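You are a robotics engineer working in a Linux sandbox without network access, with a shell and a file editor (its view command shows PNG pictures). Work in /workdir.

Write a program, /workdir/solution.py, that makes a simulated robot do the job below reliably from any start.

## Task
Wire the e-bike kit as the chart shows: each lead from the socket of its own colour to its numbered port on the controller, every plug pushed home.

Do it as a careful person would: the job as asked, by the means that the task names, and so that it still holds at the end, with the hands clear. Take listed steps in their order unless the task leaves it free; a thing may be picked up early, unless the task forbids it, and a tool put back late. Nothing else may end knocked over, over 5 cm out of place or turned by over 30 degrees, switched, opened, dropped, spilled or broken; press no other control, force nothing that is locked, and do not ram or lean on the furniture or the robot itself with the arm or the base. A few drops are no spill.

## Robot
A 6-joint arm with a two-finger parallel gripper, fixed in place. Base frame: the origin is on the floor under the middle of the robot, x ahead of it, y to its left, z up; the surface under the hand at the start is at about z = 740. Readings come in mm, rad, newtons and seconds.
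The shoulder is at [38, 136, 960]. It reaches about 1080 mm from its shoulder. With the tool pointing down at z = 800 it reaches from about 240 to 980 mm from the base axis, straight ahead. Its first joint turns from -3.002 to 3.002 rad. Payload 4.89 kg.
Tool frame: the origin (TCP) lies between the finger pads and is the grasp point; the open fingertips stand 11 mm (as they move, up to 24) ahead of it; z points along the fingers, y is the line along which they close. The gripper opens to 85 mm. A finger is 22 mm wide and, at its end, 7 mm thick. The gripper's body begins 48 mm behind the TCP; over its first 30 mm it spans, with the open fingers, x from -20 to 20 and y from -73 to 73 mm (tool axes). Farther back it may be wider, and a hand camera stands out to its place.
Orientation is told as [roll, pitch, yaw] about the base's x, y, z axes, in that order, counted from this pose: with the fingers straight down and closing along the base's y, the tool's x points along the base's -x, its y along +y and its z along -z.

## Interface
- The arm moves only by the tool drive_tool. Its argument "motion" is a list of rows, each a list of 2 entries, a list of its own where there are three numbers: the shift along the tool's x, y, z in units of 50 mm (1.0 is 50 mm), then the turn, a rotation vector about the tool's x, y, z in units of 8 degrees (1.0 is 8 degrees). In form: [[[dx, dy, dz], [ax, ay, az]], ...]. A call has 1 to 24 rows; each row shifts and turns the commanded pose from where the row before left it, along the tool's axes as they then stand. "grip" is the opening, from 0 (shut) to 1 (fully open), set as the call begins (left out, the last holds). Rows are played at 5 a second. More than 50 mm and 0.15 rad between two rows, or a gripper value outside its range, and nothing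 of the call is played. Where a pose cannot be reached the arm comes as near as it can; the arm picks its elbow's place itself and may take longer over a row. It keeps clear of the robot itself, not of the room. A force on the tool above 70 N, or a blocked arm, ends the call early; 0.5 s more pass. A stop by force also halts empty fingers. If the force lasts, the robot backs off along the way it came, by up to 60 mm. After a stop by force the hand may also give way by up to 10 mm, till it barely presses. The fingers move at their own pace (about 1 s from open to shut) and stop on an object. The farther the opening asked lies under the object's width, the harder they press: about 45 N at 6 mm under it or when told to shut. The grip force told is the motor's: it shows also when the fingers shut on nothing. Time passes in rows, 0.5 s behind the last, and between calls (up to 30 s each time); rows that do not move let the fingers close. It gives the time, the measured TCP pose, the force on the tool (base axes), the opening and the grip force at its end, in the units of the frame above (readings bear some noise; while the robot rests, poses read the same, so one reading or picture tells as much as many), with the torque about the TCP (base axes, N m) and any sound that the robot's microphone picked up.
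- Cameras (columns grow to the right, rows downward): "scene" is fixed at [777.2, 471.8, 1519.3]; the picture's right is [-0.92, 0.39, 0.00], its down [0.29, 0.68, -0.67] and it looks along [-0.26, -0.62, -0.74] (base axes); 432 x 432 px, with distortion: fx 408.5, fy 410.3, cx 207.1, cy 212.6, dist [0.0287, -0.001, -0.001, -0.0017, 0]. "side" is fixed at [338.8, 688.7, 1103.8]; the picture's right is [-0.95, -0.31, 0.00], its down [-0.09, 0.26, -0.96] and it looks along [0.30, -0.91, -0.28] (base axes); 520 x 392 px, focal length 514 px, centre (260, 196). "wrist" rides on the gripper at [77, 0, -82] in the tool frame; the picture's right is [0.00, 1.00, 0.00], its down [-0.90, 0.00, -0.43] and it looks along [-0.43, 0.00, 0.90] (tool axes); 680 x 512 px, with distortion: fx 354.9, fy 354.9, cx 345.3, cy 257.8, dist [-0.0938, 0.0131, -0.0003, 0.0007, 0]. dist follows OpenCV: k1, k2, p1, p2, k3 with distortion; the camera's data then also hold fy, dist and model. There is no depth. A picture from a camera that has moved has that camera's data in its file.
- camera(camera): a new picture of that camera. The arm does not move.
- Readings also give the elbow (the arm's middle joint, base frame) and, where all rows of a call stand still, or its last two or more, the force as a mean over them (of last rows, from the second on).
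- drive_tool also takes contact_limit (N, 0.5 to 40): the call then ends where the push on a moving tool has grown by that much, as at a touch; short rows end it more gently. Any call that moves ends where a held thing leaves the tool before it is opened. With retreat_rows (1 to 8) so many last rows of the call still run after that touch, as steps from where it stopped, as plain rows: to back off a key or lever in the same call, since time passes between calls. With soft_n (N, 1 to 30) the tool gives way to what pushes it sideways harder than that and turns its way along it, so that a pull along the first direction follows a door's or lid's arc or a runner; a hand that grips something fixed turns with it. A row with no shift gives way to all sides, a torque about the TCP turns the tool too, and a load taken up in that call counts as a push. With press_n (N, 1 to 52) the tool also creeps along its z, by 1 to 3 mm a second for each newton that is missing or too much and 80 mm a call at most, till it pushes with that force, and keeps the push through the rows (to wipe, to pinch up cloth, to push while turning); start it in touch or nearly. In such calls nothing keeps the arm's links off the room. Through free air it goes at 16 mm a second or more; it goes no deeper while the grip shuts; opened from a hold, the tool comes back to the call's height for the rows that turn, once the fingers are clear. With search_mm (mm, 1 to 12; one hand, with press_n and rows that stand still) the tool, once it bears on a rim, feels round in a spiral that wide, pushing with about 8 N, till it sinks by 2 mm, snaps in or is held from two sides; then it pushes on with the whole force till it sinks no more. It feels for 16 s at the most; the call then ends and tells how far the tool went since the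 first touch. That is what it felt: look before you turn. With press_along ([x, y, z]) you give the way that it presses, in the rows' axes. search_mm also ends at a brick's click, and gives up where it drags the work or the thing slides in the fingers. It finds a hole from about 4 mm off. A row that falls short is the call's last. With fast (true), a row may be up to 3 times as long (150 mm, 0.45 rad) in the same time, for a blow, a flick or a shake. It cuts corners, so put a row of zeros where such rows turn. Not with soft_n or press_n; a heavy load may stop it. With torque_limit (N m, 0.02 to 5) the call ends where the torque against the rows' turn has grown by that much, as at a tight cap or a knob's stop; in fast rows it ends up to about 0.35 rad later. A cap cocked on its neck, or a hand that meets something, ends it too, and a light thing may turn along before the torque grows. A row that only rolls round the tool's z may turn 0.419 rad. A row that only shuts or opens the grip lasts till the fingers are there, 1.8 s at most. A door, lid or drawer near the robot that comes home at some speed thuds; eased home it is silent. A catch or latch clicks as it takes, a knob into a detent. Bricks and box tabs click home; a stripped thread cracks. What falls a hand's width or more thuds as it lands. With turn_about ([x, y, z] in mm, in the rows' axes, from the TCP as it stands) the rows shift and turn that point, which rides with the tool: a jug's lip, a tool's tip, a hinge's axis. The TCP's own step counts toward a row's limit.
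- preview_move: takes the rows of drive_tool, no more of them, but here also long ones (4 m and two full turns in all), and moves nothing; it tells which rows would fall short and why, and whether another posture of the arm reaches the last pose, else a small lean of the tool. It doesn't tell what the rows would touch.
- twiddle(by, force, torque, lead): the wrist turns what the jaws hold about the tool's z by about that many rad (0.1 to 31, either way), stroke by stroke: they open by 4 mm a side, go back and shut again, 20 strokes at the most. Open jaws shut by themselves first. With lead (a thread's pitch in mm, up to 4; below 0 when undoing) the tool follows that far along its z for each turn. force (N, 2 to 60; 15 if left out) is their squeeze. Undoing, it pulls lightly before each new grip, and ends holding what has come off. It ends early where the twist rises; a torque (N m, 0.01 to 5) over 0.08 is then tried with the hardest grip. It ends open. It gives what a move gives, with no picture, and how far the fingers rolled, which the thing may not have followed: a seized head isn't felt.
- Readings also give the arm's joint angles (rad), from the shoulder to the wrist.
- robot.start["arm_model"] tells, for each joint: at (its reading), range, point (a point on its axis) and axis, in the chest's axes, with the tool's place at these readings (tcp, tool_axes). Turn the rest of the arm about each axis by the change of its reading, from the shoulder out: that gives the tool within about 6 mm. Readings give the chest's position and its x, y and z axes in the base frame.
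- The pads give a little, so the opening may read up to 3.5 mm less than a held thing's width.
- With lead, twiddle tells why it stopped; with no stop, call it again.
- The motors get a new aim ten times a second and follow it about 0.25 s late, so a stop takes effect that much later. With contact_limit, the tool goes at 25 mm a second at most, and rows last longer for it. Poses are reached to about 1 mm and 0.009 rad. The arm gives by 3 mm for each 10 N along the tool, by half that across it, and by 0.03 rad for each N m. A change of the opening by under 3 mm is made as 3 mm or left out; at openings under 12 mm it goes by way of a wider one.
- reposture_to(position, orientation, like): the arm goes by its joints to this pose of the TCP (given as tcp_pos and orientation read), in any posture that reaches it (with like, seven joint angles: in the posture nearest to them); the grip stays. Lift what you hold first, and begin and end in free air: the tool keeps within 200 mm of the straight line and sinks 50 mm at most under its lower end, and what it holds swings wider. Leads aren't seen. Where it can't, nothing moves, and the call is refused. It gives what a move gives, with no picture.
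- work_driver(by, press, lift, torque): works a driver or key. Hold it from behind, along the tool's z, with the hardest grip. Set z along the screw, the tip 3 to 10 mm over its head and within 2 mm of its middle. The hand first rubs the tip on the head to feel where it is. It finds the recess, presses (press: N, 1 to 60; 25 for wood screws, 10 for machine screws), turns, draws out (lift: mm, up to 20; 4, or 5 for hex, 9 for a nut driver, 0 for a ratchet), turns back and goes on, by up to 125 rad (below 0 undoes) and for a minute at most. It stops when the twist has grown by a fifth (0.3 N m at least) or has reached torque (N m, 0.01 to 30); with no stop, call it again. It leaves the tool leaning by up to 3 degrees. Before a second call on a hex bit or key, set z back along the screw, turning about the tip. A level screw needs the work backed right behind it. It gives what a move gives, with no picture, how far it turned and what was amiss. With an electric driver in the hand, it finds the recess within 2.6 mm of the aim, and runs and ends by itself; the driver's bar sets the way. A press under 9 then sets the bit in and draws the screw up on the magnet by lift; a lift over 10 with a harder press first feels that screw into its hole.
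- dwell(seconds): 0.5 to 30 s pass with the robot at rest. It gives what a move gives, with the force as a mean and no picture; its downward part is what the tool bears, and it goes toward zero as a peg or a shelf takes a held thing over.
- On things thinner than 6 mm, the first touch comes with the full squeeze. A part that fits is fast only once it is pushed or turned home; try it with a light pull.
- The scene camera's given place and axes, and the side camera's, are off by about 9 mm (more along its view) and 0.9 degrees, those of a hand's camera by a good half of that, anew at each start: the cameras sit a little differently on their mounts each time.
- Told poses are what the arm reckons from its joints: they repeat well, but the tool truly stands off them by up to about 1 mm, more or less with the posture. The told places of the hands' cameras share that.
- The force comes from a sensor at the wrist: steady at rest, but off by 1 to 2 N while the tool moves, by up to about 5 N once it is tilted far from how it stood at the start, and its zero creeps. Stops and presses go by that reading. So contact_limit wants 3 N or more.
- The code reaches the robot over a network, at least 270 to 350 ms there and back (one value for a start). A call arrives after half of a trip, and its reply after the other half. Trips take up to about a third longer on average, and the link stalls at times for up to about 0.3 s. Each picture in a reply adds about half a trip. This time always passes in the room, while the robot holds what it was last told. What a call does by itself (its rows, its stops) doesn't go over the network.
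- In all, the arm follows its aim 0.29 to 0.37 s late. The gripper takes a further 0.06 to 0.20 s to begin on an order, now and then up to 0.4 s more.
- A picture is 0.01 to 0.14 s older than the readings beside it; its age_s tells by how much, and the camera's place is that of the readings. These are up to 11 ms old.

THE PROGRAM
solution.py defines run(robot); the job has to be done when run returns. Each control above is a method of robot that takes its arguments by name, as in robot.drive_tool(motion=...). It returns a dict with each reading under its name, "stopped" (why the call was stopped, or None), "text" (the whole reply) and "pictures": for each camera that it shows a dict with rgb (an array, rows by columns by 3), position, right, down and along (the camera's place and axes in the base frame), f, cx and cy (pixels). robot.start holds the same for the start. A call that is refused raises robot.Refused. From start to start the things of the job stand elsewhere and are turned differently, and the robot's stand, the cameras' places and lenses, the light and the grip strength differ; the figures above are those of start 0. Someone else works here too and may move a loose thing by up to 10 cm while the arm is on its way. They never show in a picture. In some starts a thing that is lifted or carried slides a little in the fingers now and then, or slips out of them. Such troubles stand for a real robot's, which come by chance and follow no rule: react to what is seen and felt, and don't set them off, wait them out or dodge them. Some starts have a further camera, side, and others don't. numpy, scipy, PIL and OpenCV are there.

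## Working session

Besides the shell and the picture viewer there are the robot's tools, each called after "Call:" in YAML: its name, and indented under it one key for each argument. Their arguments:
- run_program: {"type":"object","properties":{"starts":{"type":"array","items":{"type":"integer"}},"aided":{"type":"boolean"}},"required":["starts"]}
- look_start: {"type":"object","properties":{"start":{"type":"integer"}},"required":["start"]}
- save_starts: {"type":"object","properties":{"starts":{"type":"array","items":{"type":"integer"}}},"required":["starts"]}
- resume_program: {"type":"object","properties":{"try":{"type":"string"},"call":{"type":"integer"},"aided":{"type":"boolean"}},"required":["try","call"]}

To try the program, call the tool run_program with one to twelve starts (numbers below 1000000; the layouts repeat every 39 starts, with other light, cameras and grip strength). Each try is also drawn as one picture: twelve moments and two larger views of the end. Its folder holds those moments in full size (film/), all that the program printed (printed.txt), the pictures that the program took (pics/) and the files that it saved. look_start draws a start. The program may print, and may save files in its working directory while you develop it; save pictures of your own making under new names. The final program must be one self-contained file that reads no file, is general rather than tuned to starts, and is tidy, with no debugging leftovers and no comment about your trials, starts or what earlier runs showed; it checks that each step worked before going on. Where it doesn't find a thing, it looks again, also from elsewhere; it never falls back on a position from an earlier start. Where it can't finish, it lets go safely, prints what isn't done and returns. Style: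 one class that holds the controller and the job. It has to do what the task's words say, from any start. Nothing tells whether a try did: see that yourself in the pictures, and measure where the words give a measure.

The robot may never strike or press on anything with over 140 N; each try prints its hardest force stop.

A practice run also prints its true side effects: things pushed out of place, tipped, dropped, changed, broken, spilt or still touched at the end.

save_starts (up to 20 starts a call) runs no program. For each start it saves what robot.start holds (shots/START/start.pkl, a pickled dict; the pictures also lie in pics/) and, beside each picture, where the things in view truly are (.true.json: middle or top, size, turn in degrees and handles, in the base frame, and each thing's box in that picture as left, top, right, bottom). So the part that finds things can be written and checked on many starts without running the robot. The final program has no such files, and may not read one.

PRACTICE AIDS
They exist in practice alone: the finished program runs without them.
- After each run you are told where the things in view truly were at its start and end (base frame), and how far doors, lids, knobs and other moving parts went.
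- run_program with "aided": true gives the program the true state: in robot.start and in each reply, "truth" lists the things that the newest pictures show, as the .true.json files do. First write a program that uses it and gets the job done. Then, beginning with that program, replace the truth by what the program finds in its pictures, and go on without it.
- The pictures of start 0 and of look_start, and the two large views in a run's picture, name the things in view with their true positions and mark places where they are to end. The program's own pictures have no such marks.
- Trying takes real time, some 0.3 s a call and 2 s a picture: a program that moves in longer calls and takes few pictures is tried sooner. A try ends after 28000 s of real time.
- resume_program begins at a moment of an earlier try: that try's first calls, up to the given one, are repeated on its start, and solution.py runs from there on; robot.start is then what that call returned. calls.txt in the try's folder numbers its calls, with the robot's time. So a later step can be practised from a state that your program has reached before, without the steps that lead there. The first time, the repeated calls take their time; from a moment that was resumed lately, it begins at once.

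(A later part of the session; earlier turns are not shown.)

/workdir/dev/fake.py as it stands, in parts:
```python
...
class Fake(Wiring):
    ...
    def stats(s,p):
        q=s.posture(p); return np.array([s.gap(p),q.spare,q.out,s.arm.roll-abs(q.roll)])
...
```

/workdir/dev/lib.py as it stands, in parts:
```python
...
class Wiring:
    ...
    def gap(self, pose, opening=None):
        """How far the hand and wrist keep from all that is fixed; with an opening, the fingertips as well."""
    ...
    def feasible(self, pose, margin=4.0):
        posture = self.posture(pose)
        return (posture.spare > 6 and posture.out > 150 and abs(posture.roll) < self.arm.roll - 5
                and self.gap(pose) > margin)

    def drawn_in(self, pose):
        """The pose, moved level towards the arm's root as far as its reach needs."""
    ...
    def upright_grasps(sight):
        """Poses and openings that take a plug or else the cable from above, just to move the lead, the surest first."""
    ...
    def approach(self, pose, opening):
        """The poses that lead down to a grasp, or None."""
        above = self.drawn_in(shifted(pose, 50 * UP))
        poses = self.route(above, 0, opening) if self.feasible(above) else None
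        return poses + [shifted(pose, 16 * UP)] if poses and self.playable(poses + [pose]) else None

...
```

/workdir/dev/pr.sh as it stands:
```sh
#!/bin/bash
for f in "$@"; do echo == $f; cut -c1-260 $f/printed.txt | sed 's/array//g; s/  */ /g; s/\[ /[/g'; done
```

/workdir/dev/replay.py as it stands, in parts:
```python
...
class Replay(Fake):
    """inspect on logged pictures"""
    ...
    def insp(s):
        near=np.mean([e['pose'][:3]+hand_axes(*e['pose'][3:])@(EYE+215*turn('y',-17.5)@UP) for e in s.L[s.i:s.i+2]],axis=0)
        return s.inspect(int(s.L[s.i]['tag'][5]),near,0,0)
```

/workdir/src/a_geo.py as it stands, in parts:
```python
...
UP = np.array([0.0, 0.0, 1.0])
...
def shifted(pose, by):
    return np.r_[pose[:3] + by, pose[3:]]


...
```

```bash
cd /workdir && tail -n 62 src/d_job.py; cat src/b_chart.py src/b_see.py
```

```text
    def advance(self, lead):
        """Plugs in one end of the lead, or makes it ready for that: uncovers it, or lays it where it can be taken."""
        hole = next(hole for hole in self.holes(lead) if hole not in self.filled)
        sight = self.locate(lead)
        cover = next((other for other in sight.covers if other not in self.parked), None)
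        suitable = [plug for plug in sight.plugs if self.suitable(lead, plug)]
        if cover is not None:
            self.parked.add(cover)
            self.seen.setdefault(cover, self.seen[lead])
            self.move_lead(cover, self.locate(cover), PARK_SPOTS * [1, np.sign(sight.plugs[0].centre[1])])
        elif self.take(lead, self.slanted_grasps(suitable, hole), firmly=True):
            self.plug_in(hole, self.carry(lead, hole))
            self.seen[lead] = (self.landing(lead), 180)
            self.let_go()
        else:
            self.move_lead(lead, sight, WORK_SPOTS)

    def recover(self):
        """Frees the hand after a setback."""
        if self.holding():
            self.attempt(self.move, self.drawn_in(shifted(self.aim, 40 * UP)), step=10)
            if self.attempt(self.lay_down, WORK_SPOTS):
                return
        if self.held:
            self.seen[self.held.lead] = (np.r_[self.aim[:2], PLUG_RADIUS], self.aim[3])
        self.attempt(self.let_go)

    def attempt(self, action, *arguments, **options):
        """Whether the action went through."""
        try:
            action(*arguments, **options)
        except (Setback, self.robot.Refused) as setback:
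            print(f"Setback: {setback}.")
            return False
        return True

    def unfinished(self):
        return [lead for lead in range(7) if not self.filled.issuperset(self.holes(lead))]

    def wire(self, lead):
        for _ in range(10):
            if lead in self.unfinished() and not self.attempt(self.advance, lead):
                self.recover()

    def work(self):
        """Wires the leads in the order of their sockets, so that the hand can always lean over empty ones."""
        if not self.attempt(lambda: self.learn_chart(self.find_kit())):
            print("Not done: no lead is wired.")
            return
        for _ in range(3):
            for lead in self.unfinished():
                self.wire(lead)
            if self.attempt(self.check) and not self.unfinished():
                print("All seven leads are wired.")
                return
        for lead in self.unfinished():
            print(f"Not done: the lead to port {self.chart[lead] + 1}.")


def run(robot):
    Wiring(robot).work()


# ---------------------------------------------------------------- the chart

def glyphs(view, grid):
    """The dark marks of a numeral's size on a 0.5 mm grid, each as its place and its normalised shape."""
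    grey = sample(view, view.rgb.max(axis=2), grid)
    ink = 1 - (grey + 1) / (cv2.morphologyEx(grey, cv2.MORPH_CLOSE, np.ones((21, 21), np.uint8)) + 1)
    found = []
    for rows, columns in ndimage.find_objects(ndimage.label(ink > 0.35)[0]):
        patch = ink[rows, columns]
        if 22 < patch.shape[0] < 48 and 8 < patch.shape[1] < 36:
            shape = cv2.GaussianBlur(cv2.resize(patch, (16, 24), interpolation=cv2.INTER_AREA), (0, 0), 0.8).ravel()
            found.append((grid[rows, columns].mean(axis=(0, 1)), unit(shape - shape.mean())))
    return found


def port_labels(views):
    """The shape of the numeral beside each port, or None if one of them shows in no view."""
    marks = [mark for view in views for mark in glyphs(view, level_grid((-36, -118), (-10, 118), PORTS[0, 2], 0.5))]
    shapes = [[shape for place, shape in marks if abs(place[1] - port[1]) < 6] for port in PORTS]
    return np.array([unit(np.median(same, axis=0)) for same in shapes]) if all(shapes) else None


def read_chart(view, labels, palette):
    """For each socket the port that the chart gives to its colour, or None if the chart isn't clear."""
    sheet = level_grid((50, -220), (300, -90), 0, 0.5) @ turn("y", -60).T + [291, 0, 0]
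    marks = glyphs(view, sheet)
    if len(marks) < 7:
        return None
    match = labels @ np.array([shape for _, shape in marks]).T
    ports, chosen = linear_sum_assignment(-match)
    places = np.array([marks[i][0] for i in chosen])
    if match[ports, chosen].min() < 0.7 or np.ptp(places[:, 1]) > 12:
        return None
    drawn = sample(view, view.rgb, places[:, None] + [[0, y, 0] for y in range(30, 41)])
    unlike = np.linalg.norm(palette.tints[:, None] - unit(np.median(drawn, axis=1)), axis=2)
    sockets, ports = linear_sum_assignment(unlike)
    return ports if unlike[sockets, ports].max() < 0.2 else None


# ---------------------------------------------------------------- colours

def ramp(values, low, high):
    return np.clip((values - low) / (high - low), 0, 1)


def hue_and_saturation(rgb):
    rgb = np.asarray(rgb, np.float32)
    return cv2.cvtColor(rgb, cv2.COLOR_RGB2HSV)[..., 0], np.ptp(rgb, axis=-1) / (rgb.max(axis=-1) + 6)


def greenness(rgb):
    return np.log(rgb + 12) @ [-0.5, 1, -0.5]


def typical_colour(views, points):
    """The median colour of the points in all views, leaving out overexposed ones where that is possible."""
    colours = np.concatenate([sample(view, view.rgb, points).reshape(-1, 3) for view in views])
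    colours = colours[colours.max(axis=1) > 40]
    sound = colours[colours.max(axis=1) < 248]
    return np.median(200 * unit(sound if len(sound) > 5 else colours), axis=0)


def read_palette(views):
    """The colours of the sockets and the table, from views in the kit's frame. The palest socket serves as white."""
    ring = np.array([[9 * direction(heading) for heading in range(0, 360, 30)]])
    tints = np.array([typical_colour(views, socket + ring) for socket in SOCKETS])
    pale = int(np.argmin(np.ptp(tints, axis=1)))
    white = tints[pale] / tints[pale].max()
    hue, saturation = hue_and_saturation(tints[None] / white)
    table = greenness(typical_colour(views, level_grid((-200, -110), (-70, 110), 0, 5)) / white)
    return SimpleNamespace(pale=pale, white=white, tints=unit(tints), hue=hue[0], saturation=saturation[0], table=table)


def colour_map(view, palette, lead):
    """For each pixel, from 0 to 1, how much it looks like the lead of that socket's colour."""
    rgb = cv2.GaussianBlur((view.rgb / palette.white).astype(np.float32), (0, 0), 0.6)
    hue, saturation = hue_and_saturation(rgb)
    if lead == palette.pale:
        level = np.log(rgb[..., 2] + 12)
        relief = cv2.morphologyEx(level, cv2.MORPH_TOPHAT, cv2.getStructuringElement(cv2.MORPH_ELLIPSE, (55, 55)))
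        likeness = ramp(greenness(rgb) / palette.table, 0.7, 0.4) * ramp(saturation, 0.4, 0.3) * (0.5 + 0.5 * ramp(relief, 0.15, 0.45))
    else:
        rivals = wrap(np.delete(palette.hue, [lead, palette.pale]) - palette.hue[lead])
        below, above = max(rivals[rivals < 0].max(initial=-60), -60) / 2, min(rivals[rivals > 0].min(initial=60), 60) / 2
        off = wrap(hue - palette.hue[lead])
        likeness = (off > below) * (off < above) * ramp(saturation / palette.saturation[lead], 0.45, 0.72)
    return cv2.GaussianBlur(likeness.astype(np.float32), (0, 0), 0.7)


# ---------------------------------------------------------------- plugs

# Half of a plug's outline, from its middle: along (towards the pin), across, whether on the front face, weight.
OUTLINE = np.array([(u, 5.75, 0, 1.0) for u in np.linspace(-10.5, 13.0, 7)]
                   + [(-16, 4.2, 0, 1.3), (-19, 3.7, 0, 1.3), (-22, 3.3, 0, 1.3), (-26.5, 2.1, 0, 1.3)]
                   + [(15.3, t, 1, 2.0) for t in (1.5, 3.0, 3.8)])
OUTLINE = np.vstack([OUTLINE, OUTLINE * [1, -1, 1, 1]])


def outline_values(view, likeness, centres, axes, offsets):
    """The colour map along the outlines of plugs, `offsets` mm outside of them: (plugs, offsets, outline)."""
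    along, across, front, _ = OUTLINE.T
    ray = unit(centres - view.eye)
    side = unit(np.cross(axes, ray))
    offsets = np.array(offsets)[:, None]
    bulge = np.abs((axes * ray).sum(axis=1))[:, None, None] * np.sqrt(np.maximum(25 - across ** 2, 0))
    points = (centres[:, None, None] + along[:, None] * axes[:, None, None]
              + (across + (1 - front) * np.sign(across) * offsets)[..., None] * side[:, None, None]
              + (front * (bulge + offsets))[..., None] * np.cross(ray, side)[:, None, None])
    return ndimage.map_coordinates(likeness, np.moveaxis(project(view, points)[..., ::-1], -1, 0), order=1)


def outline_scores(views, maps, centres, axes, margin):
    """How well plugs fit each view, up to 1: (plugs, views)."""
    values = np.stack([outline_values(v, m, centres, axes, [-margin, margin]) for v, m in zip(views, maps)], axis=1)
    return np.average(values[:, :, 0] - values[:, :, 1], axis=-1, weights=OUTLINE[:, 3])


def fit_plug(views, maps, centre, axis, flat):
    """The plug near a guess whose outline fits best. A `flat` one keeps its height and stays level."""
    offsets = np.array([-1.4, -0.7, 0.0, 0.7, 1.4])
    wanted = np.array([1.0, 0.85, 0.5, 0.15, 0.0])[:, None]
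    side = unit(np.cross(axis + [1e-6, 0, 0], UP))
    moves = np.array([[1, 0, 0, 0, 0, 0], [0, 1, 0, 0, 0, 0], [0, 0, 0, *side / 15],
                      [0, 0, 1, 0, 0, 0], [0, 0, 0, *np.cross(side, axis) / 15]])[:3 if flat else 5]

    def pose(x):
        change = x @ moves
        return (centre + change[:3])[None], unit(axis + change[3:])[None]

    def misses(x):
        return np.concatenate([(outline_values(v, m, *pose(x), offsets) - wanted).ravel() for v, m in zip(views, maps)]
                              + [0.02 * x])

    def slopes(x):
        return np.array([(misses(x + step) - misses(x - step)) / 0.5 for step in 0.25 * np.eye(len(x))]).T

    centres, axes = pose(least_squares(misses, np.zeros(len(moves)), slopes, loss="soft_l1", f_scale=0.4,
                                       max_nfev=25, xtol=1e-3).x)
    x, y, z = axes[0]
    return SimpleNamespace(centre=centres[0], axis=axes[0], flat=flat, radius=PLUG_RADIUS,
                           heading=np.degrees(np.arctan2(y, x)), pitch=-np.degrees(np.arcsin(z)),
                           score=outline_scores(views, maps, centres, axes, 1.8).mean())


def find_plugs(views, maps, low, high, leeway=0):
    """The plugs within a box that show in all views, the clearest first.

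    One view finds only those that lie flat. With more, plugs on the table count as flat within `leeway` degrees.
    """
    flat = len(views) == 1
    heights = [PLUG_RADIUS] if flat else np.arange(max(low[2], PLUG_RADIUS), high[2], 2.5)
    cells = np.concatenate([level_grid(low, high, z, 2.5).reshape(-1, 3) for z in heights])
    for view, likeness in zip(views, maps):
        solid = cv2.morphologyEx((likeness > 0.4).astype(np.uint8), cv2.MORPH_CLOSE, np.ones((3, 3), np.uint8))
        depth = ndimage.map_coordinates(cv2.distanceTransform(solid, cv2.DIST_L2, 5), project(view, cells).T[::-1], order=1)
        cells = cells[depth * ((cells - view.eye) @ view.axes[:, 2]) / view.focal[0] > 3.8]
    ways = np.array([direction(heading, pitch) for pitch in ([0] if flat else range(-40, 81, 20))
                     for heading in np.linspace(0, 360, int(30 * np.cos(np.radians(pitch))), endpoint=False)])
    cells = cells[::len(cells) * len(ways) // 60000 + 1]
    scores = np.array([outline_scores(views, maps, cells, np.tile(way, (len(cells), 1)), 2.2).mean(axis=1) for way in ways])
    plugs = []
    for _ in range(6):
        if scores.max(initial=0) < 0.4:
            break
        way, cell = np.unravel_index(scores.argmax(), scores.shape)
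        plug = fit_plug(views, maps, cells[cell], ways[way], flat)
        if not flat and plug.centre[2] < 8 + leeway / 5 and abs(plug.pitch) < leeway:
            ray = np.mean([view.eye for view in views], axis=0) - plug.centre
            plug = fit_plug(views, maps, plug.centre + ray / ray[2] * (PLUG_RADIUS - plug.centre[2]), direction(plug.heading), True)
        plugs.append(plug)
        scores[np.outer(ways @ ways[way] > 0, np.linalg.norm(cells - cells[cell], axis=1) < 10)] = 0
    plugs = sorted((plug for plug in plugs if plug.score > 0.55), key=lambda plug: -plug.score)
    kept = []
    for plug in plugs:
        if not any(overlap(view, plug, better) for better in kept for view in views):
            kept.append(plug)
    return kept


def overlap(view, plug, other):
    """Whether two plugs would cover each other in the view."""
    apart = view.eye + unit(plug.centre - view.eye) * np.linalg.norm(other.centre - view.eye) - other.centre
    return abs(apart @ unit(np.cross(other.axis, other.centre - view.eye))) < 8 and np.linalg.norm(apart) < 26


def finger_lanes(part, views, clutter, back):
    """How far out of its way a finger has to go, left and right of a plug or cable, `back` mm behind its middle."""
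    along, out = np.arange(-FINGER_HALF, FINGER_HALF) - back, part.radius + np.arange(2.5, 30)
    left = direction(part.heading + 90)
    lanes = []
    for side in (left, -left):
        points = (part.centre + along[:, None] * part.axis + out[:, None, None] * side) * [1, 1, 0] + 3 * UP
        taken = np.min([sample(view, image, points) for view, image in zip(views, clutter)], axis=0)
        blocked = np.convolve((taken > 0.55).sum(axis=1), np.ones(8), "valid") > 3
        lanes.append(np.argmin(np.r_[blocked, False]))
    return np.array(lanes)


def curl_side(plug, partners, views, maps):
    """1 if the rest of the lead lies to the plug's left, else -1."""
    if partners:
        return 1 if (partners[0].centre - plug.centre) @ direction(plug.heading + 90) > 0 else -1
    grid = level_grid((-150, -110), (30, 110), 3 - plug.centre[2])
    points = placed(np.r_[plug.centre, plug.heading], grid)
    cover = np.max([sample(view, image, points) for view, image in zip(views, maps)], axis=0)
    return 1 if (cover * grid[..., 1]).sum() > 0 else -1


def crossings(plans, lead):
    """For each lead, over how many square mm it hides the given one. `plans` are their colour maps on a 1 mm grid."""
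    solid, gaps = plans > 0.55, np.zeros(plans.shape[1:], bool)
    for reach, heading in itertools.product((5, 8, 12), range(0, 180, 12)):
        step = np.round(reach * direction(heading)[:2]).astype(int)
        gaps |= np.roll(solid[lead], step, (0, 1)) & np.roll(solid[lead], -step, (0, 1))
    return (solid & gaps & (plans[lead] < 0.3)).sum(axis=(1, 2))


def cable_stretches(plan, grid):
    """Some places and headings along a cable, from its colour map on a 1 mm grid."""
    xx, xy, yy = (ndimage.gaussian_filter(plan, 2.5, order=order) for order in ((2, 0), (1, 1), (0, 2)))
    pieces = ndimage.label(plan > 0.55)[0]
    ridge = np.hypot(xx - yy, 2 * xy) * (plan > 0.6) * (np.bincount(pieces.ravel())[pieces] > 200)
    stretches = []
    for cell in map(tuple, peaks(ridge, 0.055, 1)):
        if all(np.linalg.norm(grid[cell] - other.centre) > 12 for other in stretches):
            heading = np.degrees(np.arctan2(2 * xy[cell], xx[cell] - yy[cell])) / 2
            stretches.append(SimpleNamespace(centre=grid[cell], heading=heading, axis=direction(heading), radius=CABLE_RADIUS))
    return stretches


def blank_out(view, image, shape):
    """Clears the image where the convex hull of the points shows."""
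    points = np.linspace(shape[:, None], shape[None], 9).reshape(-1, 3)
    points = points[unit(points - view.eye) @ view.axes[:, 2] > 0.45]
    if len(points):
        cv2.fillConvexPoly(image, cv2.convexHull(project(view, points).round().astype(np.int32)), 0)
```

```bash
cd /workdir && cat dev/x2.py dev/odd.py dev/t_cab.py dev/fake.py dev/replay.py dev/build.sh
```

```text
import pickle,time,traceback,sys
N='red green purple blue white yellow orange'.split()
class X(Wiring):
    def __init__(s,r): super().__init__(r); s.log=[]; s.tag=''; s.lead=0; s.rounds=0
    def picture(s):
        p=super().picture(); s.log.append(dict(pic=p,tag=s.tag,pose=s.pose(),frame=s.frame,mount=s.mount,pal=s.palette,held=s.held,filled=set(s.filled),truth=s.reading.get('truth'))); return p
    def tr(s,lead): return [(np.round((t['centre']-s.frame[:3])@turn('z',s.frame[3])).astype(int).tolist(),t['tilt']) for t in s.reading.get('truth',[]) if t['name']==N[lead]+' plug'] or ''
    def say(s,*a): print(f"[{s.reading['time']:.0f} p{len(s.log)}]",*a)
    def learn_chart(s,v): super().learn_chart(v); s.say(s.frame,s.mount[:3],s.chart)
    def inspect(s,lead,*a):
        s.lead=lead; s.tag=f'insp {lead}'; S=super().inspect(lead,*a); s.tag='look'
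        s.say(N[lead],*([f"{p.centre} h{p.heading:.0f} p{p.pitch:.0f} s{p.score:.2f} c{p.curl}"+(f" {p.lanes[3]}" if p.lanes[3].max()>8 else '') for p in S.plugs]+[len(S.cable),S.covers or ''] if S else ['NONE']),s.tr(lead)); return S
    def move(s,*p,**o):
        try: r=super().move(*p,**o)
        except Setback: s.say('  stop',s.pose(),'aim',p[-1],s.reading['opening'],s.reading['wrist_force']); raise
        c=o.get('contact_limit',0)
        if c>=7: s.say('  push',c,r,'depth %.1f'%(p[-1][2]+30-s.pose()[2]),(s.pose()-p[-1])[:2],s.reading['wrist_force'],'snap' in s.reading['text'],s.tr(s.lead))
        elif 'search_mm' in o: s.say('  FEEL',o['search_mm'],(p[-1]-s.pose())[:3],str(s.reading['stopped'])[18:40],s.tr(s.lead))
        elif c==5 and r: s.say('  CAUGHT',s.pose(),s.reading['wrist_force'])
        if 'thud' in s.reading['text']: s.say('  THUD')
        return r
    def take(s,lead,g,firmly):
        p=super().take(lead,g,firmly)
        if p: s.say('held' if firmly else 'HELD',s.aim,s.held.tip,round(s.held.angle,1),s.reading['opening'],'c',s.curl[lead])
        return p
    def lay_down(s,spots): s.say('lay',spots[0]); super().lay_down(spots)
    def plug_in(s,hole,h):
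        s.tag=f'over {s.lead} {hole}'; s.picture(); s.tag='look'
        s.say('over',hole,h,s.tr(s.lead)); super().plug_in(hole,h)
    def recover(s):
        s.tag='setback'; s.picture(); s.tag='look'; s.say('recover',s.pose(),s.reading['opening']); super().recover()
    def advance(s,lead):
        if s.reading['time']>LIMIT: raise KeyError('time')
        super().advance(lead)
    def check(s):
        s.tag='check'; super().check(); s.say('check',len(s.filled)); s.tag='look'
LIMIT=1400
def run(robot):
    np.set_printoptions(precision=1,suppress=True,linewidth=250)
    s=X(robot)
    try: s.work()
    except Exception: print('Trace',traceback.format_exc(limit=-2)[-400:] if s.reading['time']<LIMIT else 'LIMIT')
    s.say('END',len(s.filled)); pickle.dump(s.log,open('log.pkl','wb')); print(' '*3000)
# prints only the unusual steps of runs
import sys,re,glob
for f in [g for a in sys.argv[1:] for g in sorted(glob.glob('runs/'+a+'/printed.txt'))]:
    print('==',f[5:-12]); blocks=[[]]
    for l in open(f):
        l=re.sub(r' +',' ',l.replace('array','')).replace('[ ','[').strip()
        if not l: continue
        blocks[-1].append(l)
        if re.search(r'push .*\] True',l) or ' lay ' in l or ' recover ' in l or ' check ' in l: blocks.append([])
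    for b in blocks:
        t=' '.join(b)
        if re.search('Setback|HELD|NONE|CAUGHT|THUD|push 26|FEEL . False|Trace|END|check',t) or t.count('FEEL')>1:
            for l in b:
                if not re.search('over|FEEL|NONE',l): l=re.sub(r'\[\(\[.*','',l)
                print(re.sub(r'(\d\d)\.\d?',r'\1',l)[:170])
        elif 'FEEL' in t: print('f',end='')
from replay import *
for a in sys.argv[1:]:
    run,i=a.split(':'); w=Replay(run,int(i)); t=time.time(); S=w.insp(); print(a,[(p.centre,int(p.heading),round(float(p.score),2),list(p.lanes.values())) for p in S.plugs],S.covers,len(S.cable))
    G=w.upright_grasps(S)
    for i,g in itertools.islice(((i,g) for i,g in enumerate(G) if w.feasible(g[1])),2): print('  ',i,g[1],g[2],w.stats(g[1]),bool(w.approach(*g[1:])),round(time.time()-t))
import sys; sys.path.insert(0,'dev')
from lib import *
import pickle,json
np.set_printoptions(precision=0,suppress=True,linewidth=200)
F=pickle.load(open('dev/frames.pkl','rb'))
class Fake(Wiring):
    def __init__(s,n):
        super().__init__(SimpleNamespace(start=pickle.load(open(f'shots/{n}/start.pkl','rb')),Refused=KeyError)); s.adopt(F[n]); s.chart=[2,0,4,1,6,3,5]; s.reset()
    def reset(s): s.worst=np.array([999.]*4)
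    def stats(s,p):
        q=s.posture(p); return np.array([s.gap(p),q.spare,q.out,s.arm.roll-abs(q.roll)])
    def playable(s,poses): return all(s.stats(p)[1:].min()>0 for p in s.path(poses))
    def move(s,*poses,**o):
        for p in s.path(poses,10): s.worst=np.minimum(s.worst,s.stats(p)); s.aim=p
from fake import *
import time
class Replay(Fake):
    """inspect on logged pictures"""
    def __init__(s,run,i):
        s.L=pickle.load(open(f'runs/{run}/log.pkl','rb')); super().__init__(int(run.split('start')[1])%39); s.at(i)
    def at(s,i):
        e=s.L[i]; s.i=i; s.adopt(e['frame']); s.mount=e['mount']; s.palette=read_palette([make_view(q['pic'],e['mount'],e['frame']) for q in s.L[1:6]]); s.filled=set(e['filled']); s.aim=e['pose']
    def travel(s,*a,**k): return s.L[s.i]['pose']
    def view(s):
        e=s.L[s.i]; s.i+=1; v=make_view(e['pic'],s.mount,s.frame); v.pose=e['pose']; return v
    def insp(s):
        near=np.mean([e['pose'][:3]+hand_axes(*e['pose'][3:])@(EYE+215*turn('y',-17.5)@UP) for e in s.L[s.i:s.i+2]],axis=0)
        return s.inspect(int(s.L[s.i]['tag'][5]),near,0,0)
#!/bin/bash
# usage: build.sh [extra dev file]
cd /workdir; cat src/[a-z]_*.py $@ > solution.py; cat src/[a-z]_*.py > dev/lib.py
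```

```bash
cd /workdir && sed -i 's/p.lanes\[3\].max()>8/p.lanes[3].max()>0/' dev/x2.py && dev/build.sh dev/x2.py && cat > dev/t_app.py <<'E'
from replay import *
for a in sys.argv[1:]:
    run,i=a.split(':'); w=Replay(run,int(i)); t=time.time(); S=w.insp(); print(a,[(p.centre,int(p.heading),round(float(p.score),2)) for p in S.plugs],S.covers,len(S.cable), w.aim, w.stats(w.aim))
    G=w.upright_grasps(S)
    for i,g in itertools.islice(((i,g) for i,g in enumerate(G) if w.feasible(g[1])),12):
        above=w.drawn_in(shifted(g[1],50*UP))
        print('  ',i,g[1],round(g[2]),w.stats(g[1]),'above',above,w.stats(above),round(w.gap(above,g[2])),bool(w.approach(*g[1:])),round(time.time()-t))
E
python3 dev/t_app.py 012_start30:53 014_start9:37 2>&1 | cut -c1-200
```

```text
012_start30:53 [(array([313., 255.,   6.]), -87, 0.86), (array([273., 253.,   6.]), -87, 0.84)] [] 19 [241. 195. 108. 352.  25.   1.] [ 21.  77. 737.   5.]
   671 [268. 409.  25.  29.  42.   0.] 12 [  9.  38. 775.   8.] above [268. 409.  75.  29.  42.   0.] [ 55.  42. 775.   8.] 53 False 2
   812 [268. 409.  25. 209. -42.   0.] 12 [  9.  38. 775. 162.] above [268. 409.  75. 209. -42.   0.] [ 55.  42. 775. 162.] 53 False 2
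   1191 [261. 391.  25.  63.  42.   0.] 20 [ 20.  20. 795.  45.] above [261. 391.  75.  63.  42.   0.] [ 67.  22. 795.  45.] 53 False 2
   1255 [269. 408.  25.  44.  42.   0.] 20 [  5.  30. 783.  22.] above [269. 408.  75.  44.  42.   0.] [ 55.  34. 783.  22.] 53 False 2
   1279 [268. 299.  26.  66.  28.   0.] 27 [  9.   9. 808.  56.] above [260. 298.  76.  66.  28.   0.] [ 35.  16. 800.  56.] 35 True 3
   1328 [261. 391.  25. 243. -42.   0.] 20 [ 17.  20. 795. 125.] above [261. 391.  75. 243. -42.   0.] [ 18.  22. 795. 125.] 18 True 3
   1355 [267. 316.  26.  63.  28.   0.] 27 [ 11.  10. 807.  51.] above [259. 315.  76.  63.  28.   0.] [ 48.  17. 799.  51.] 48 False 3
   1379 [267. 411.  25. 194. -42.   0.] 20 [ 19.  36. 777. 174.] above [267. 411.  75. 194. -42.   0.] [ 69.  40. 777. 174.] 53 False 3
   1381 [269. 408.  25. 224. -42.   0.] 20 [  5.  30. 783. 148.] above [269. 408.  75. 224. -42.   0.] [ 53.  34. 783. 148.] 53 False 3
   1411 [266. 330.  26.  64.  28.   0.] 27 [ 19.   7. 810.  51.] above [258. 329.  76.  64.  28.   0.] [ 58.  14. 802.  51.] 53 True 3
   1519 [262. 363.  26.  61.  28.   0.] 27 [ 23.   7. 810.  45.] above [254. 362.  76.  61.  28.   0.] [ 71.  14. 802.  45.] 53 True 3
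   1527 [262. 395.  26.  48.  28.   0.] 27 [ 23.   9. 808.  30.] above [254. 393.  76.  48.  28.   0.] [ 73.  17. 800.  30.] 53 True 3
014_start9:37 [(array([203., 252.,   6.]), -115, 0.87), (array([239., 235.,   6.]), -115, 0.87)] [] 20 [203. 314. 118. 245.  15.  -0.] [ 81. 131. 670. 115.]
   3 [ 205.  257.   25. -115.   14.    0.] 19 [ 15. 158. 657. 111.] above [ 205.  257.   75. -115.   14.    0.] [ 13. 152. 657. 111.] 1 False 2
   9 [ 206.  259.   26. -115.   28.    0.] 19 [ 20. 121. 695. 117.] above [ 206.  259.   76. -115.   28.    0.] [ 17. 116. 695. 117.] 1 False 2
   10 [205. 257.  25.  65. -14.   0.] 19 [ 15. 158. 657.  59.] above [205. 257.  75.  65. -14.   0.] [ 13. 152. 657.  59.] 1 False 2
   13 [ 242.  242.   26. -115.   28.    0.] 19 [  8.  89. 727. 116.] above [ 242.  242.   76. -115.   28.    0.] [ 22.  84. 727. 116.] 12 True 2
   17 [ 207.  262.   25. -115.   42.    0.] 19 [ 20.  82. 735. 125.] above [ 207.  262.   75. -115.   42.    0.] [ 20.  78. 735. 125.] 2 False 2
   18 [206. 259.  26.  65. -28.   0.] 19 [ 20. 121. 695.  53.] above [206. 259.  76.  65. -28.   0.] [ 17. 116. 695.  53.] 1 False 2
   21 [ 243.  245.   25. -115.   42.    0.] 19 [ 14.  51. 765. 124.] above [ 243.  245.   75. -115.   42.    0.] [ 22.  48. 765. 124.] 12 True 2
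   22 [242. 242.  26.  65. -28.   0.] 19 [  8.  89. 727.  54.] above [242. 242.  76.  65. -28.   0.] [ 22.  84. 727.  54.] 12 True 2
   24 [207. 262.  25.  65. -42.   0.] 19 [ 19.  82. 735.  45.] above [207. 262.  75.  65. -42.   0.] [ 20.  78. 735.  45.] 2 False 2
   28 [ 201.  257.   26. -115.    0.   -8.] 19 [  6. 224. 592. 106.] above [ 201.  257.   76. -115.    0.   -8.] [ 10. 219. 592. 106.] 1 False 2
   30 [243. 245.  25.  65. -42.   0.] 19 [ 14.  51. 765.  46.] above [243. 245.  75.  65. -42.   0.] [ 22.  48. 765.  46.] 12 True 2
   34 [250. 257.  23.  66.   0.   0.] 12 [  5. 146. 670.  65.] above [250. 257.  74.  66.   0.   0.] [ 22. 140. 670.  65.] 22 True 2
```

Call:
run_program:
  starts: [30,23,5,22]
  aided: true

```text
start 30: the program ran to its end; ended at 974 s after 449 calls; force stops 0; side effects: none; picture: runs/015_start30/film.png
truly, at the start (base frame, mm): red lead middle [699.0, -369.0, 743.0]; red plug middle [630.0, -300.0, 746.0], turned 34.0 degrees; red plug middle [663.0, -278.0, 746.0], turned 34.0 degrees; green lead middle [795.0, 360.0, 743.0]; green plug middle [786.0, 263.0, 746.0], turned 7.0 degrees; green plug middle [826.0, 268.0, 746.0], turned 7.0 degrees; purple lead middle [958.0, -407.0, 743.0]; purple plug middle [905.0, -325.0, 746.0], turned 22.0 degrees; purple plug middle [942.0, -311.0, 746.0], turned 22.0 degrees; blue lead middle [623.0, 205.0, 743.0]; blue plug middle [602.0, 110.0, 746.0], turned 0.0 degrees; blue plug middle [642.0, 110.0, 746.0], turned 0.0 degrees; white lead middle [1028.0, 316.0, 743.0]; white plug middle [1013.0, 220.0, 746.0], turned 4.0 degrees; white plug middle [1053.0, 222.0, 746.0], turned 4.0 degrees; yellow lead middle [922.0, 354.0, 743.0]
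truly, at the end (base frame, mm): red lead middle [771.0, 98.0, 830.0]; red plug middle [842.0, 126.0, 789.0], turned 104.0 degrees; red plug middle [737.0, 2.0, 800.0], turned -10.0 degrees; green lead middle [802.0, 106.0, 869.0]; green plug middle [737.0, 66.0, 800.0], turned 170.0 degrees; green plug middle [842.0, 74.0, 789.0], turned -92.0 degrees; purple lead middle [778.0, 22.0, 847.0]; purple plug middle [842.0, 22.0, 790.0], turned 114.0 degrees; purple plug middle [738.0, -62.0, 800.0], turned -10.0 degrees; blue lead middle [817.0, 32.0, 864.0]; blue plug middle [737.0, 34.0, 802.0], turned 170.0 degrees; blue plug middle [842.0, -30.0, 788.0], turned -89.0 degrees; white lead middle [829.0, -134.0, 843.0]; white plug middle [842.0, -83.0, 791.0], turned -174.0 degrees; white plug middle [738.0, -127.0, 803.0], turned -171.0 degrees; yellow lead middle [819.0, -57.0, 861.0]

start 23: the program ran to its end; ended at 910 s after 423 calls; force stops 0; side effects: none; picture: runs/015_start23/film.png
truly, at the start (base frame, mm): red lead middle [572.0, -296.0, 743.0]; red plug middle [616.0, -209.0, 746.0], turned -38.0 degrees; red plug middle [647.0, -233.0, 746.0], turned -38.0 degrees; green lead middle [816.0, 264.0, 743.0]; green plug middle [781.0, 175.0, 746.0], turned -10.0 degrees; green plug middle [819.0, 166.0, 746.0], turned -7.0 degrees; purple lead middle [940.0, -413.0, 743.0]; purple plug middle [874.0, -341.0, 746.0], turned 31.0 degrees; purple plug middle [909.0, -321.0, 746.0], turned 31.0 degrees; blue lead middle [696.0, 307.0, 743.0]; blue plug middle [699.0, 210.0, 746.0], turned 15.0 degrees; blue plug middle [738.0, 219.0, 746.0], turned 15.0 degrees; white lead middle [991.0, 279.0, 743.0]; white plug middle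 [1013.0, 184.0, 746.0], turned 26.0 degrees; white plug middle [1050.0, 201.0, 746.0], turned 26.0 degrees; yellow lead middle [890.0, 319.0, 743.0]
truly, at the end (base frame, mm): red lead middle [767.0, 47.0, 830.0]; red plug middle [842.0, 76.0, 790.0], turned 123.0 degrees; red plug middle [737.0, -48.0, 801.0], turned -10.0 degrees; green lead middle [800.0, 54.0, 871.0]; green plug middle [737.0, 16.0, 801.0], turned 171.0 degrees; green plug middle [842.0, 24.0, 789.0], turned -74.0 degrees; purple lead middle [779.0, -28.0, 847.0]; purple plug middle [842.0, -28.0, 788.0], turned 107.0 degrees; purple plug middle [737.0, -112.0, 801.0], turned -10.0 degrees; blue lead middle [818.0, -16.0, 863.0]; blue plug middle [737.0, -16.0, 802.0], turned 171.0 degrees; blue plug middle [842.0, -80.0, 789.0], turned -100.0 degrees; white lead middle [824.0, -150.0, 811.0]; white plug middle [842.0, -132.0, 788.0], turned -123.0 degrees; white plug middle [738.0, -176.0, 801.0], turned -170.0 degrees; yellow lead middle [818.0, -110.0, 867.0]

start 5: the program ran to its end; ended at 1074 s after 471 calls; force stops 0; side effects: none; picture: runs/015_start5/film.png
truly, at the start (base frame, mm): red lead middle [584.0, -581.0, 744.0]; red plug middle [523.0, -506.0, 746.0], turned 26.0 degrees; red plug middle [557.0, -487.0, 746.0], turned 16.0 degrees; green lead middle [658.0, 104.0, 743.0]; green plug middle [682.0, 10.0, 746.0], turned 27.0 degrees; green plug middle [718.0, 27.0, 746.0], turned 27.0 degrees; purple lead middle [850.0, -600.0, 743.0]; purple plug middle [798.0, -518.0, 746.0], turned 21.0 degrees; purple plug middle [836.0, -504.0, 746.0], turned 21.0 degrees; blue lead middle [506.0, 65.0, 743.0]; blue plug middle [519.0, -31.0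, 746.0], turned 21.0 degrees; blue plug middle [557.0, -17.0, 746.0], turned 21.0 degrees; white lead middle [898.0, 191.0, 744.0]; white plug middle [843.0, 110.0, 746.0], turned -111.0 degrees; white plug middle [885.0, 93.0, 746.0], turned -17.0 degrees; yellow lead middle [852.0, 103.0, 743.0]
truly, at the end (base frame, mm): red lead middle [672.0, -102.0, 829.0]; red plug middle [742.0, -74.0, 789.0], turned 103.0 degrees; red plug middle [637.0, -198.0, 801.0], turned -10.0 degrees; green lead middle [701.0, -94.0, 869.0]; green plug middle [637.0, -134.0, 801.0], turned 170.0 degrees; green plug middle [742.0, -126.0, 790.0], turned -77.0 degrees; purple lead middle [678.0, -178.0, 847.0]; purple plug middle [742.0, -178.0, 789.0], turned 110.0 degrees; purple plug middle [637.0, -262.0, 801.0], turned -10.0 degrees; blue lead middle [715.0, -174.0, 872.0]; blue plug middle [637.0, -166.0, 801.0], turned 171.0 degrees; blue plug middle [742.0, -230.0, 788.0], turned -97.0 degrees; white lead middle [730.0, -335.0, 833.0]; white plug middle [742.0, -283.0, 789.0], turned 150.0 degrees; white plug middle [638.0, -327.0, 801.0], turned -172.0 degrees; yellow lead middle [718.0, -257.0, 863.0]

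start 22: the program ran to its end; ended at 764 s after 342 calls; force stops 0; side effects: none; picture: runs/015_start22/film.png
truly, at the start (base frame, mm): red lead middle [451.0, -525.0, 743.0]; red plug middle [466.0, -428.0, 746.0], turned -21.0 degrees; red plug middle [504.0, -443.0, 746.0], turned -21.0 degrees; green lead middle [653.0, 147.0, 743.0]; green plug middle [631.0, 52.0, 746.0], turned -1.0 degrees; green plug middle [671.0, 51.0, 746.0], turned -1.0 degrees; purple lead middle [792.0, -537.0, 743.0]; purple plug middle [790.0, -440.0, 746.0], turned -10.0 degrees; purple plug middle [829.0, -447.0, 746.0], turned -10.0 degrees; blue lead middle [521.0, 150.0, 743.0]; blue plug middle [548.0, 56.0, 746.0], turned 29.0 degrees; blue plug middle [583.0, 75.0, 746.0], turned 29.0 degrees; white lead middle [898.0, 163.0, 743.0]; white plug middle [823.0, 100.0, 746.0], turned -37.0 degrees; white plug middle [855.0, 76.0, 746.0], turned -37.0 degrees; yellow lead middle [730.0, 227.0, 743.0]
truly, at the end (base frame, mm): red lead middle [621.0, -52.0, 829.0]; red plug middle [692.0, -24.0, 788.0], turned 105.0 degrees; red plug middle [587.0, -148.0, 801.0], turned -9.0 degrees; green lead middle [651.0, -42.0, 867.0]; green plug middle [587.0, -84.0, 800.0], turned 170.0 degrees; green plug middle [692.0, -76.0, 788.0], turned -79.0 degrees; purple lead middle [628.0, -128.0, 847.0]; purple plug middle [692.0, -128.0, 788.0], turned 105.0 degrees; purple plug middle [587.0, -212.0, 801.0], turned -12.0 degrees; blue lead middle [666.0, -118.0, 864.0]; blue plug middle [587.0, -116.0, 800.0], turned 171.0 degrees; blue plug middle [692.0, -180.0, 788.0], turned -90.0 degrees; white lead middle [673.0, -249.0, 812.0]; white plug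 middle [692.0, -231.0, 788.0], turned -104.0 degrees; white plug middle [587.0, -276.0, 802.0], turned -169.0 degrees; yellow lead middle [669.0, -209.0, 866.0]
```

```bash
cd /workdir && python3 dev/odd.py 015_start30 015_start23 015_start5 015_start22
```

```text
== 015_start30
[39 p7] [737 -29 740 -0.2] [0.7 0.6 -9.3] [2 0 4 1 6 3 5]
[58 p11] red [-105 -271 5.5] h123 p-0 s1.00 c-1 [-72 -249 5.5] h123 p-0 s1.00 c1 17 [4, 6] 
[69 p13] white [314 255 5.5] h-88 p-0 s0.82 c-1 [3 0] [275 250 5.5] h-87 p-0 s0.80 c1 [2 0] 20 
[89 p13] HELD [265 396 75 62 41 -0.1] [-123 0. -84] -131 2.2 c 1
[89 p13] lay [-20 -360]
[120 p15] red [-105 -270 5.5] h123 p-0 s1.00 c-1 [-72 -249 5.5] h123 p-0 s1.00 c1 19 [4, 6] 
[128 p17] orange [62 -242 5.5] h79 p-0 s0.99 c1 [23 -234 5.5] h79 p-0 s0.99 c-1 19 [4]
[143 p17] HELD [22 -237 74 79 0.1 -0.1] [26 0. 18] 89 11 c -1
[143 p17] lay [-20 -360]
[369 p31] purple [206 -281 5.5] h112 p-0 s0.98 c1 [169 -295 5.5] h111 p-0 s0.98 c-1 19 
[386 p31] HELD [169 -298 74 111 0.2 -0.3] [26 0. 18] 89 11 c -1
[386 p31] lay [-125 -60]
[660 p48] white [-125 -18 11] h-169 p22 s0.91 c1 0 
[674 p48] held [-115 -16 79 191 33 0. ] [12 0. 40] 35 11 c -1
[684 p49] over 11 260 [([106, -50, 66], 0), ([0, -96, 60], 0)]
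[690 p49] push 16 True depth 7.2 [0.4 -1.1] [-0.8, -1.2, 0.1] False 
[692 p49] push 20 True depth 7.8 [0.1 -1.3] [-1.2, -1.0, 4.1] False 
[695 p49] push 26 True depth 8.1 [0. -1.2] [-0.8, 0.1, 4.5] False 
Setback: the plug did not go home.
[695 p50] recover [102 -66 65 259 -35 0. ] 11
[974 p72] check 14
All seven leads are wired.
[974 p72] END 14
== 015_start23
[250 p23] purple [170 -242 5.5] h120 p-0 s0.97 c1 [136 -262 5.5] h121 p-0 s0.96 c-1 20 
[267 p23] HELD [165 -241 74 120 0.2 -0.2] [27 0. 18] 89 11 c 1
[267 p23] lay [-125 -60]
[479 p37] white [278 263 5.5] h-65 p-0 s0.89 c1 [2 0] [310 277 11] h-43 p18 s0.84 c-1 20 
Setback: the fingers met something beside the plug.
[493 p38] recover [302 280 35 317 28 -7.9] 19
[505 p40] white [314 280 5.5] h-65 p-0 s0.89 c-1 [277 262 5.5] h-65 p-0 s0.89 c1 18 
[520 p40] HELD [263 266 78 295 28 -8. ] [17 0. 34] 62 11 c 1
[520 p40] lay [-125 -60]
[656 p50] yellow [180 306 5.5] h-83 p-0 s0.88 c-1 [0 21] [159 303 5.5] h-76 p-0 s0.86 c1 [21 0] 18
Setback: the fingers met something beside the plug.
[666 p51] recover [157 315 32 283 0.3 -0.6] 18
[678 p53] yellow [183 308 5.5] h-83 p-0 s0.93 c-1 [159 304 5.5] h-77 p-0 s0.80 c1 18
Setback: the fingers met something beside the plug.
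[690 p54] recover [155 320 25 283 55 0.4] 19
[856 p65] orange [-117 18 11] h-174 p27 s0.99 c1 0
[871 p65] held [-109 19 81 185 28 0. ] [11 0. 40] 35 11 c -1
[881 p66] over 13 260
[886 p66] push 16 True depth 4.7 [-0.2 0.8] [-3.7, 1.4, 1.0] False
[888 p66] push 20 True depth 5.5 [-0.6 0.6] [-3.0, 1.7, 1.2] False
[892 p66] push 26 True depth 10 [-0.7 -1.5] [-5.3, -1.3, 0.9] True
[910 p69] check 14
All seven leads are wired.
[910 p69] END 14
== 015_start5
[40 p7] [637 -229 740 0. ] [1.6 2. -7.5] [2 0 4 1 6 3 5]
[61 p11] red [-80 -258 5.5] h117 p-0 s1.00 c1 [-114 -277 5.5] h116 p-0 s1.00 c-1 20 [6] 
[70 p13] orange [29 -250 5.5] h77 p-0 s0.99 c1 [-7.4 -241 5.5] h76 p-0 s0.98 c-1 19 [0]
[85 p13] HELD [-9.4 -243 73 76 0. 0. ] [26 0. 18] 90 11 c -1
[85 p13] lay [-20 -360]
[118 p15] red [-84 -262 5.5] h117 p-0 s1.00 c1 [-115 -277 5.5] h115 p-0 s1.00 c-1 20 [4] 
[131 p17] white [248 324 5.5] h-109 p-0 s0.85 c-1 [0 7] [206 340 5.5] h-112 p-0 s0.83 c1 [0 8] 19 
[154 p17] HELD [263 366 73 70 -0.1 -0.2] [-69 0. 18] -89 3.2 c -1
[154 p17] lay [-20 -360]
[396 p32] purple [198 -275 5.5] h111 p-0 s0.98 c1 [161 -289 5.5] h111 p-0 s0.96 c-1 [21 0] 19 
[412 p32] HELD [199 -276 75 110 -13 -0.1] [28 0. 13] 103 11 c 1
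[412 p32] lay [-125 -60]
[684 p49] white [-124 -36 10] h-161 p21 s0.91 c1 0 
[701 p49] held [-114 -32 78 199 34 -0. ] [11 0. 40] 35 12 c -1
[711 p50] over 11 260 [([105, -52, 66], 1), ([0, -96, 60], 1)]
[716 p50] push 16 True depth 7.5 [-0.3 -0.8] [-2.5, -0.7, -2.9] False 
[719 p50] push 20 True depth 7.9 [-0.3 -1. ] [-3.8, 0.1, 2.2] False 
[722 p50] push 26 True depth 8.0 [0. -1.1] [-4.3, 0.1, 2.6] False 
Setback: the plug did not go home.
[722 p51] recover [102 -67 66 259 -35 0.4] 11
[801 p58] yellow [179 244 5.5] h-101 p-0 s0.81 c1 [218 236 5.5] h-101 p-0 s0.74 c-1 19
[824 p58] HELD [223 260 73 77 0.3 0.1] [-48 0. 17] -90 8.4 c -1
[824 p58] lay [-125 -60]
[1073 p75] check 14
All seven leads are wired.
[1073 p75] END 14
== 015_start22
[763 p54] check 14
All seven leads are wired.
[763 p54] END 14
```

```bash
cd /workdir && dev/pr.sh runs/015_start30 | sed -n '/^\[5[0-9][0-9] /,/^\[8[0-9][0-9] /p' | cut -c1-220; dev/pr.sh runs/015_start5 | sed -n '/^\[72[0-9] /,/^\[80[0-9] /p' | cut -c1-220
```

```text
[508 p39] blue [-95.9 140.7 5.5] h-91 p-0 s0.99 c-1 [-135.6 140.7 5.5] h-90 p-0 s0.99 c1 19 [([-135, 139, 6], 90), ([-95, 139, 6], 90)]
[524 p39] held [-135.3 157.4 72.6 270.1 55.3 0.3] [9.1 0. 43.1] 34.8 11.5 c 1
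[542 p40] over 1 170 [([-1, 64, 78], 0), ([-161, -18, 11], 69)]
[547 p40] push 16 True depth 7.4 [-0.1 -0.4] [-0.6, -0.1, -7.9] True [([0, 64, 62], 0), ([-159, -16, 10], 73)]
[560 p42] blue [-158.5 -15.4 10. ] h-168 p15 s1.00 c1 0 [([0, 64, 62], 0), ([-159, -16, 10], 73)]
[574 p42] held [-146.9 -13. 77.2 191.9 39.7 0. ] [11.4 0. 40.7] 34.8 11.8 c 1
[584 p43] over 10 260 [([0, 64, 62], 0), ([104, 1, 66], 1)]
[589 p43] push 16 True depth 9.6 [-0.1 -0.4] [0.3, -1.3, -5.5] True [([0, 64, 62], 0), ([105, 0, 48], 1)]
[608 p45] white [92.5 -279.7 5.5] h71 p-0 s0.89 c-1 [113.6 -303.5 5.5] h55 p-0 s0.88 c1 22 [([114, -304, 6], 90), ([93, -280, 6], 90)]
[623 p45] held [86.2 -290.5 74.4 58.8 47. 0.1] [11.2 0. 39.5] 43.1 11.5 c -1
[642 p46] over 6 190 [([-140, -11, 10], 72), ([1, -95, 77], 3)]
[648 p46] push 16 True depth 9.7 [0.3 -0.5] [0.4, -0.2, -1.1] True [([-129, -17, 11], 67), ([0, -96, 60], 1)]
[660 p48] white [-125.4 -18.1 11.1] h-169 p22 s0.91 c1 0 [([-126, -19, 11], 67), ([0, -96, 60], 1)]
[674 p48] held [-115.9 -16.3 79.5 191.1 33. 0. ] [12. 0. 40.3] 35.2 11.5 c -1
[684 p49] over 11 260 [([106, -50, 66], 0), ([0, -96, 60], 0)]
[690 p49] push 16 True depth 7.2 [0.4 -1.1] [-0.8, -1.2, 0.1] False [([105, -52, 51], 1), ([0, -96, 60], 0)]
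[692 p49] push 20 True depth 7.8 [0.1 -1.3] [-1.2, -1.0, 4.1] False [([105, -52, 50], 1), ([0, -96, 60], 1)]
[695 p49] push 26 True depth 8.1 [0. -1.2] [-0.8, 0.1, 4.5] False [([105, -52, 50], 1), ([0, -96, 60], 1)]
Setback: the plug did not go home.
[695 p50] recover [102.7 -66.4 65.7 259.9 -35.7 0. ] 11.5
[697 p50] lay [-125 -60]
[719 p52] white [-116. -24.8 15.9] h-126 p35 s0.98 c1 0 [([-116, -25, 15], 53), ([0, -96, 60], 0)]
[727 p54] white [-116. -24.8 15.4] h-125 p37 s0.94 c1 0 [([-116, -25, 15], 53), ([0, -96, 60], 0)]
[742 p54] held [-113.5 -21.2 85.8 235. 17.6 0. ] [12.2 0. 41.4] 35.0 12.6 c -1
[750 p55] over 11 260 [([105, -52, 66], 0), ([0, -96, 60], 0)]
[756 p55] push 16 True depth 9.4 [0.2 -0.2] [0.2, -2.0, -6.3] True [([105, -52, 49], 0), ([0, -96, 60], 0)]
[770 p57] yellow [183.9 289.1 5.5] h-98 p-0 s0.99 c-1 [146.1 296.2 5.5] h-101 p-0 s0.97 c1 20 
[786 p57] held [143.2 311.6 72.2 283.4 55.1 -0. ] [8.4 0. 42.7] 34.9 11.5 c 1
[804 p58] over 3 170 
[722 p50] push 26 True depth 8.0 [0. -1.1] [-4.3, 0.1, 2.6] False [([105, -52, 50], 1), ([0, -96, 60], 1)]
Setback: the plug did not go home.
[722 p51] recover [102.6 -67.1 66. 259.8 -35.4 0.4] 11.6
[724 p51] lay [-125 -60]
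[748 p53] white [-113.6 -22.5 15. ] h-124 p36 s0.99 c1 0 [([-114, -23, 14], 54), ([0, -96, 60], 1)]
[757 p55] white [-113.9 -22.6 14.8] h-124 p36 s0.97 c1 0 [([-114, -23, 14], 54), ([0, -96, 60], 1)]
[772 p55] held [-111.2 -18.6 85.1 236.2 18.8 0. ] [11. 0. 40.] 34.7 12.4 c -1
[781 p56] over 11 260 [([106, -53, 65], 0), ([0, -96, 60], 1)]
[786 p56] push 16 True depth 10.1 [-0.2 -0.2] [-0.3, -0.1, -9.8] True [([105, -52, 48], 0), ([0, -96, 60], 1)]
[801 p58] yellow [179.1 244.5 5.5] h-101 p-0 s0.81 c1 [218.1 236.9 5.5] h-101 p-0 s0.74 c-1 19 
```

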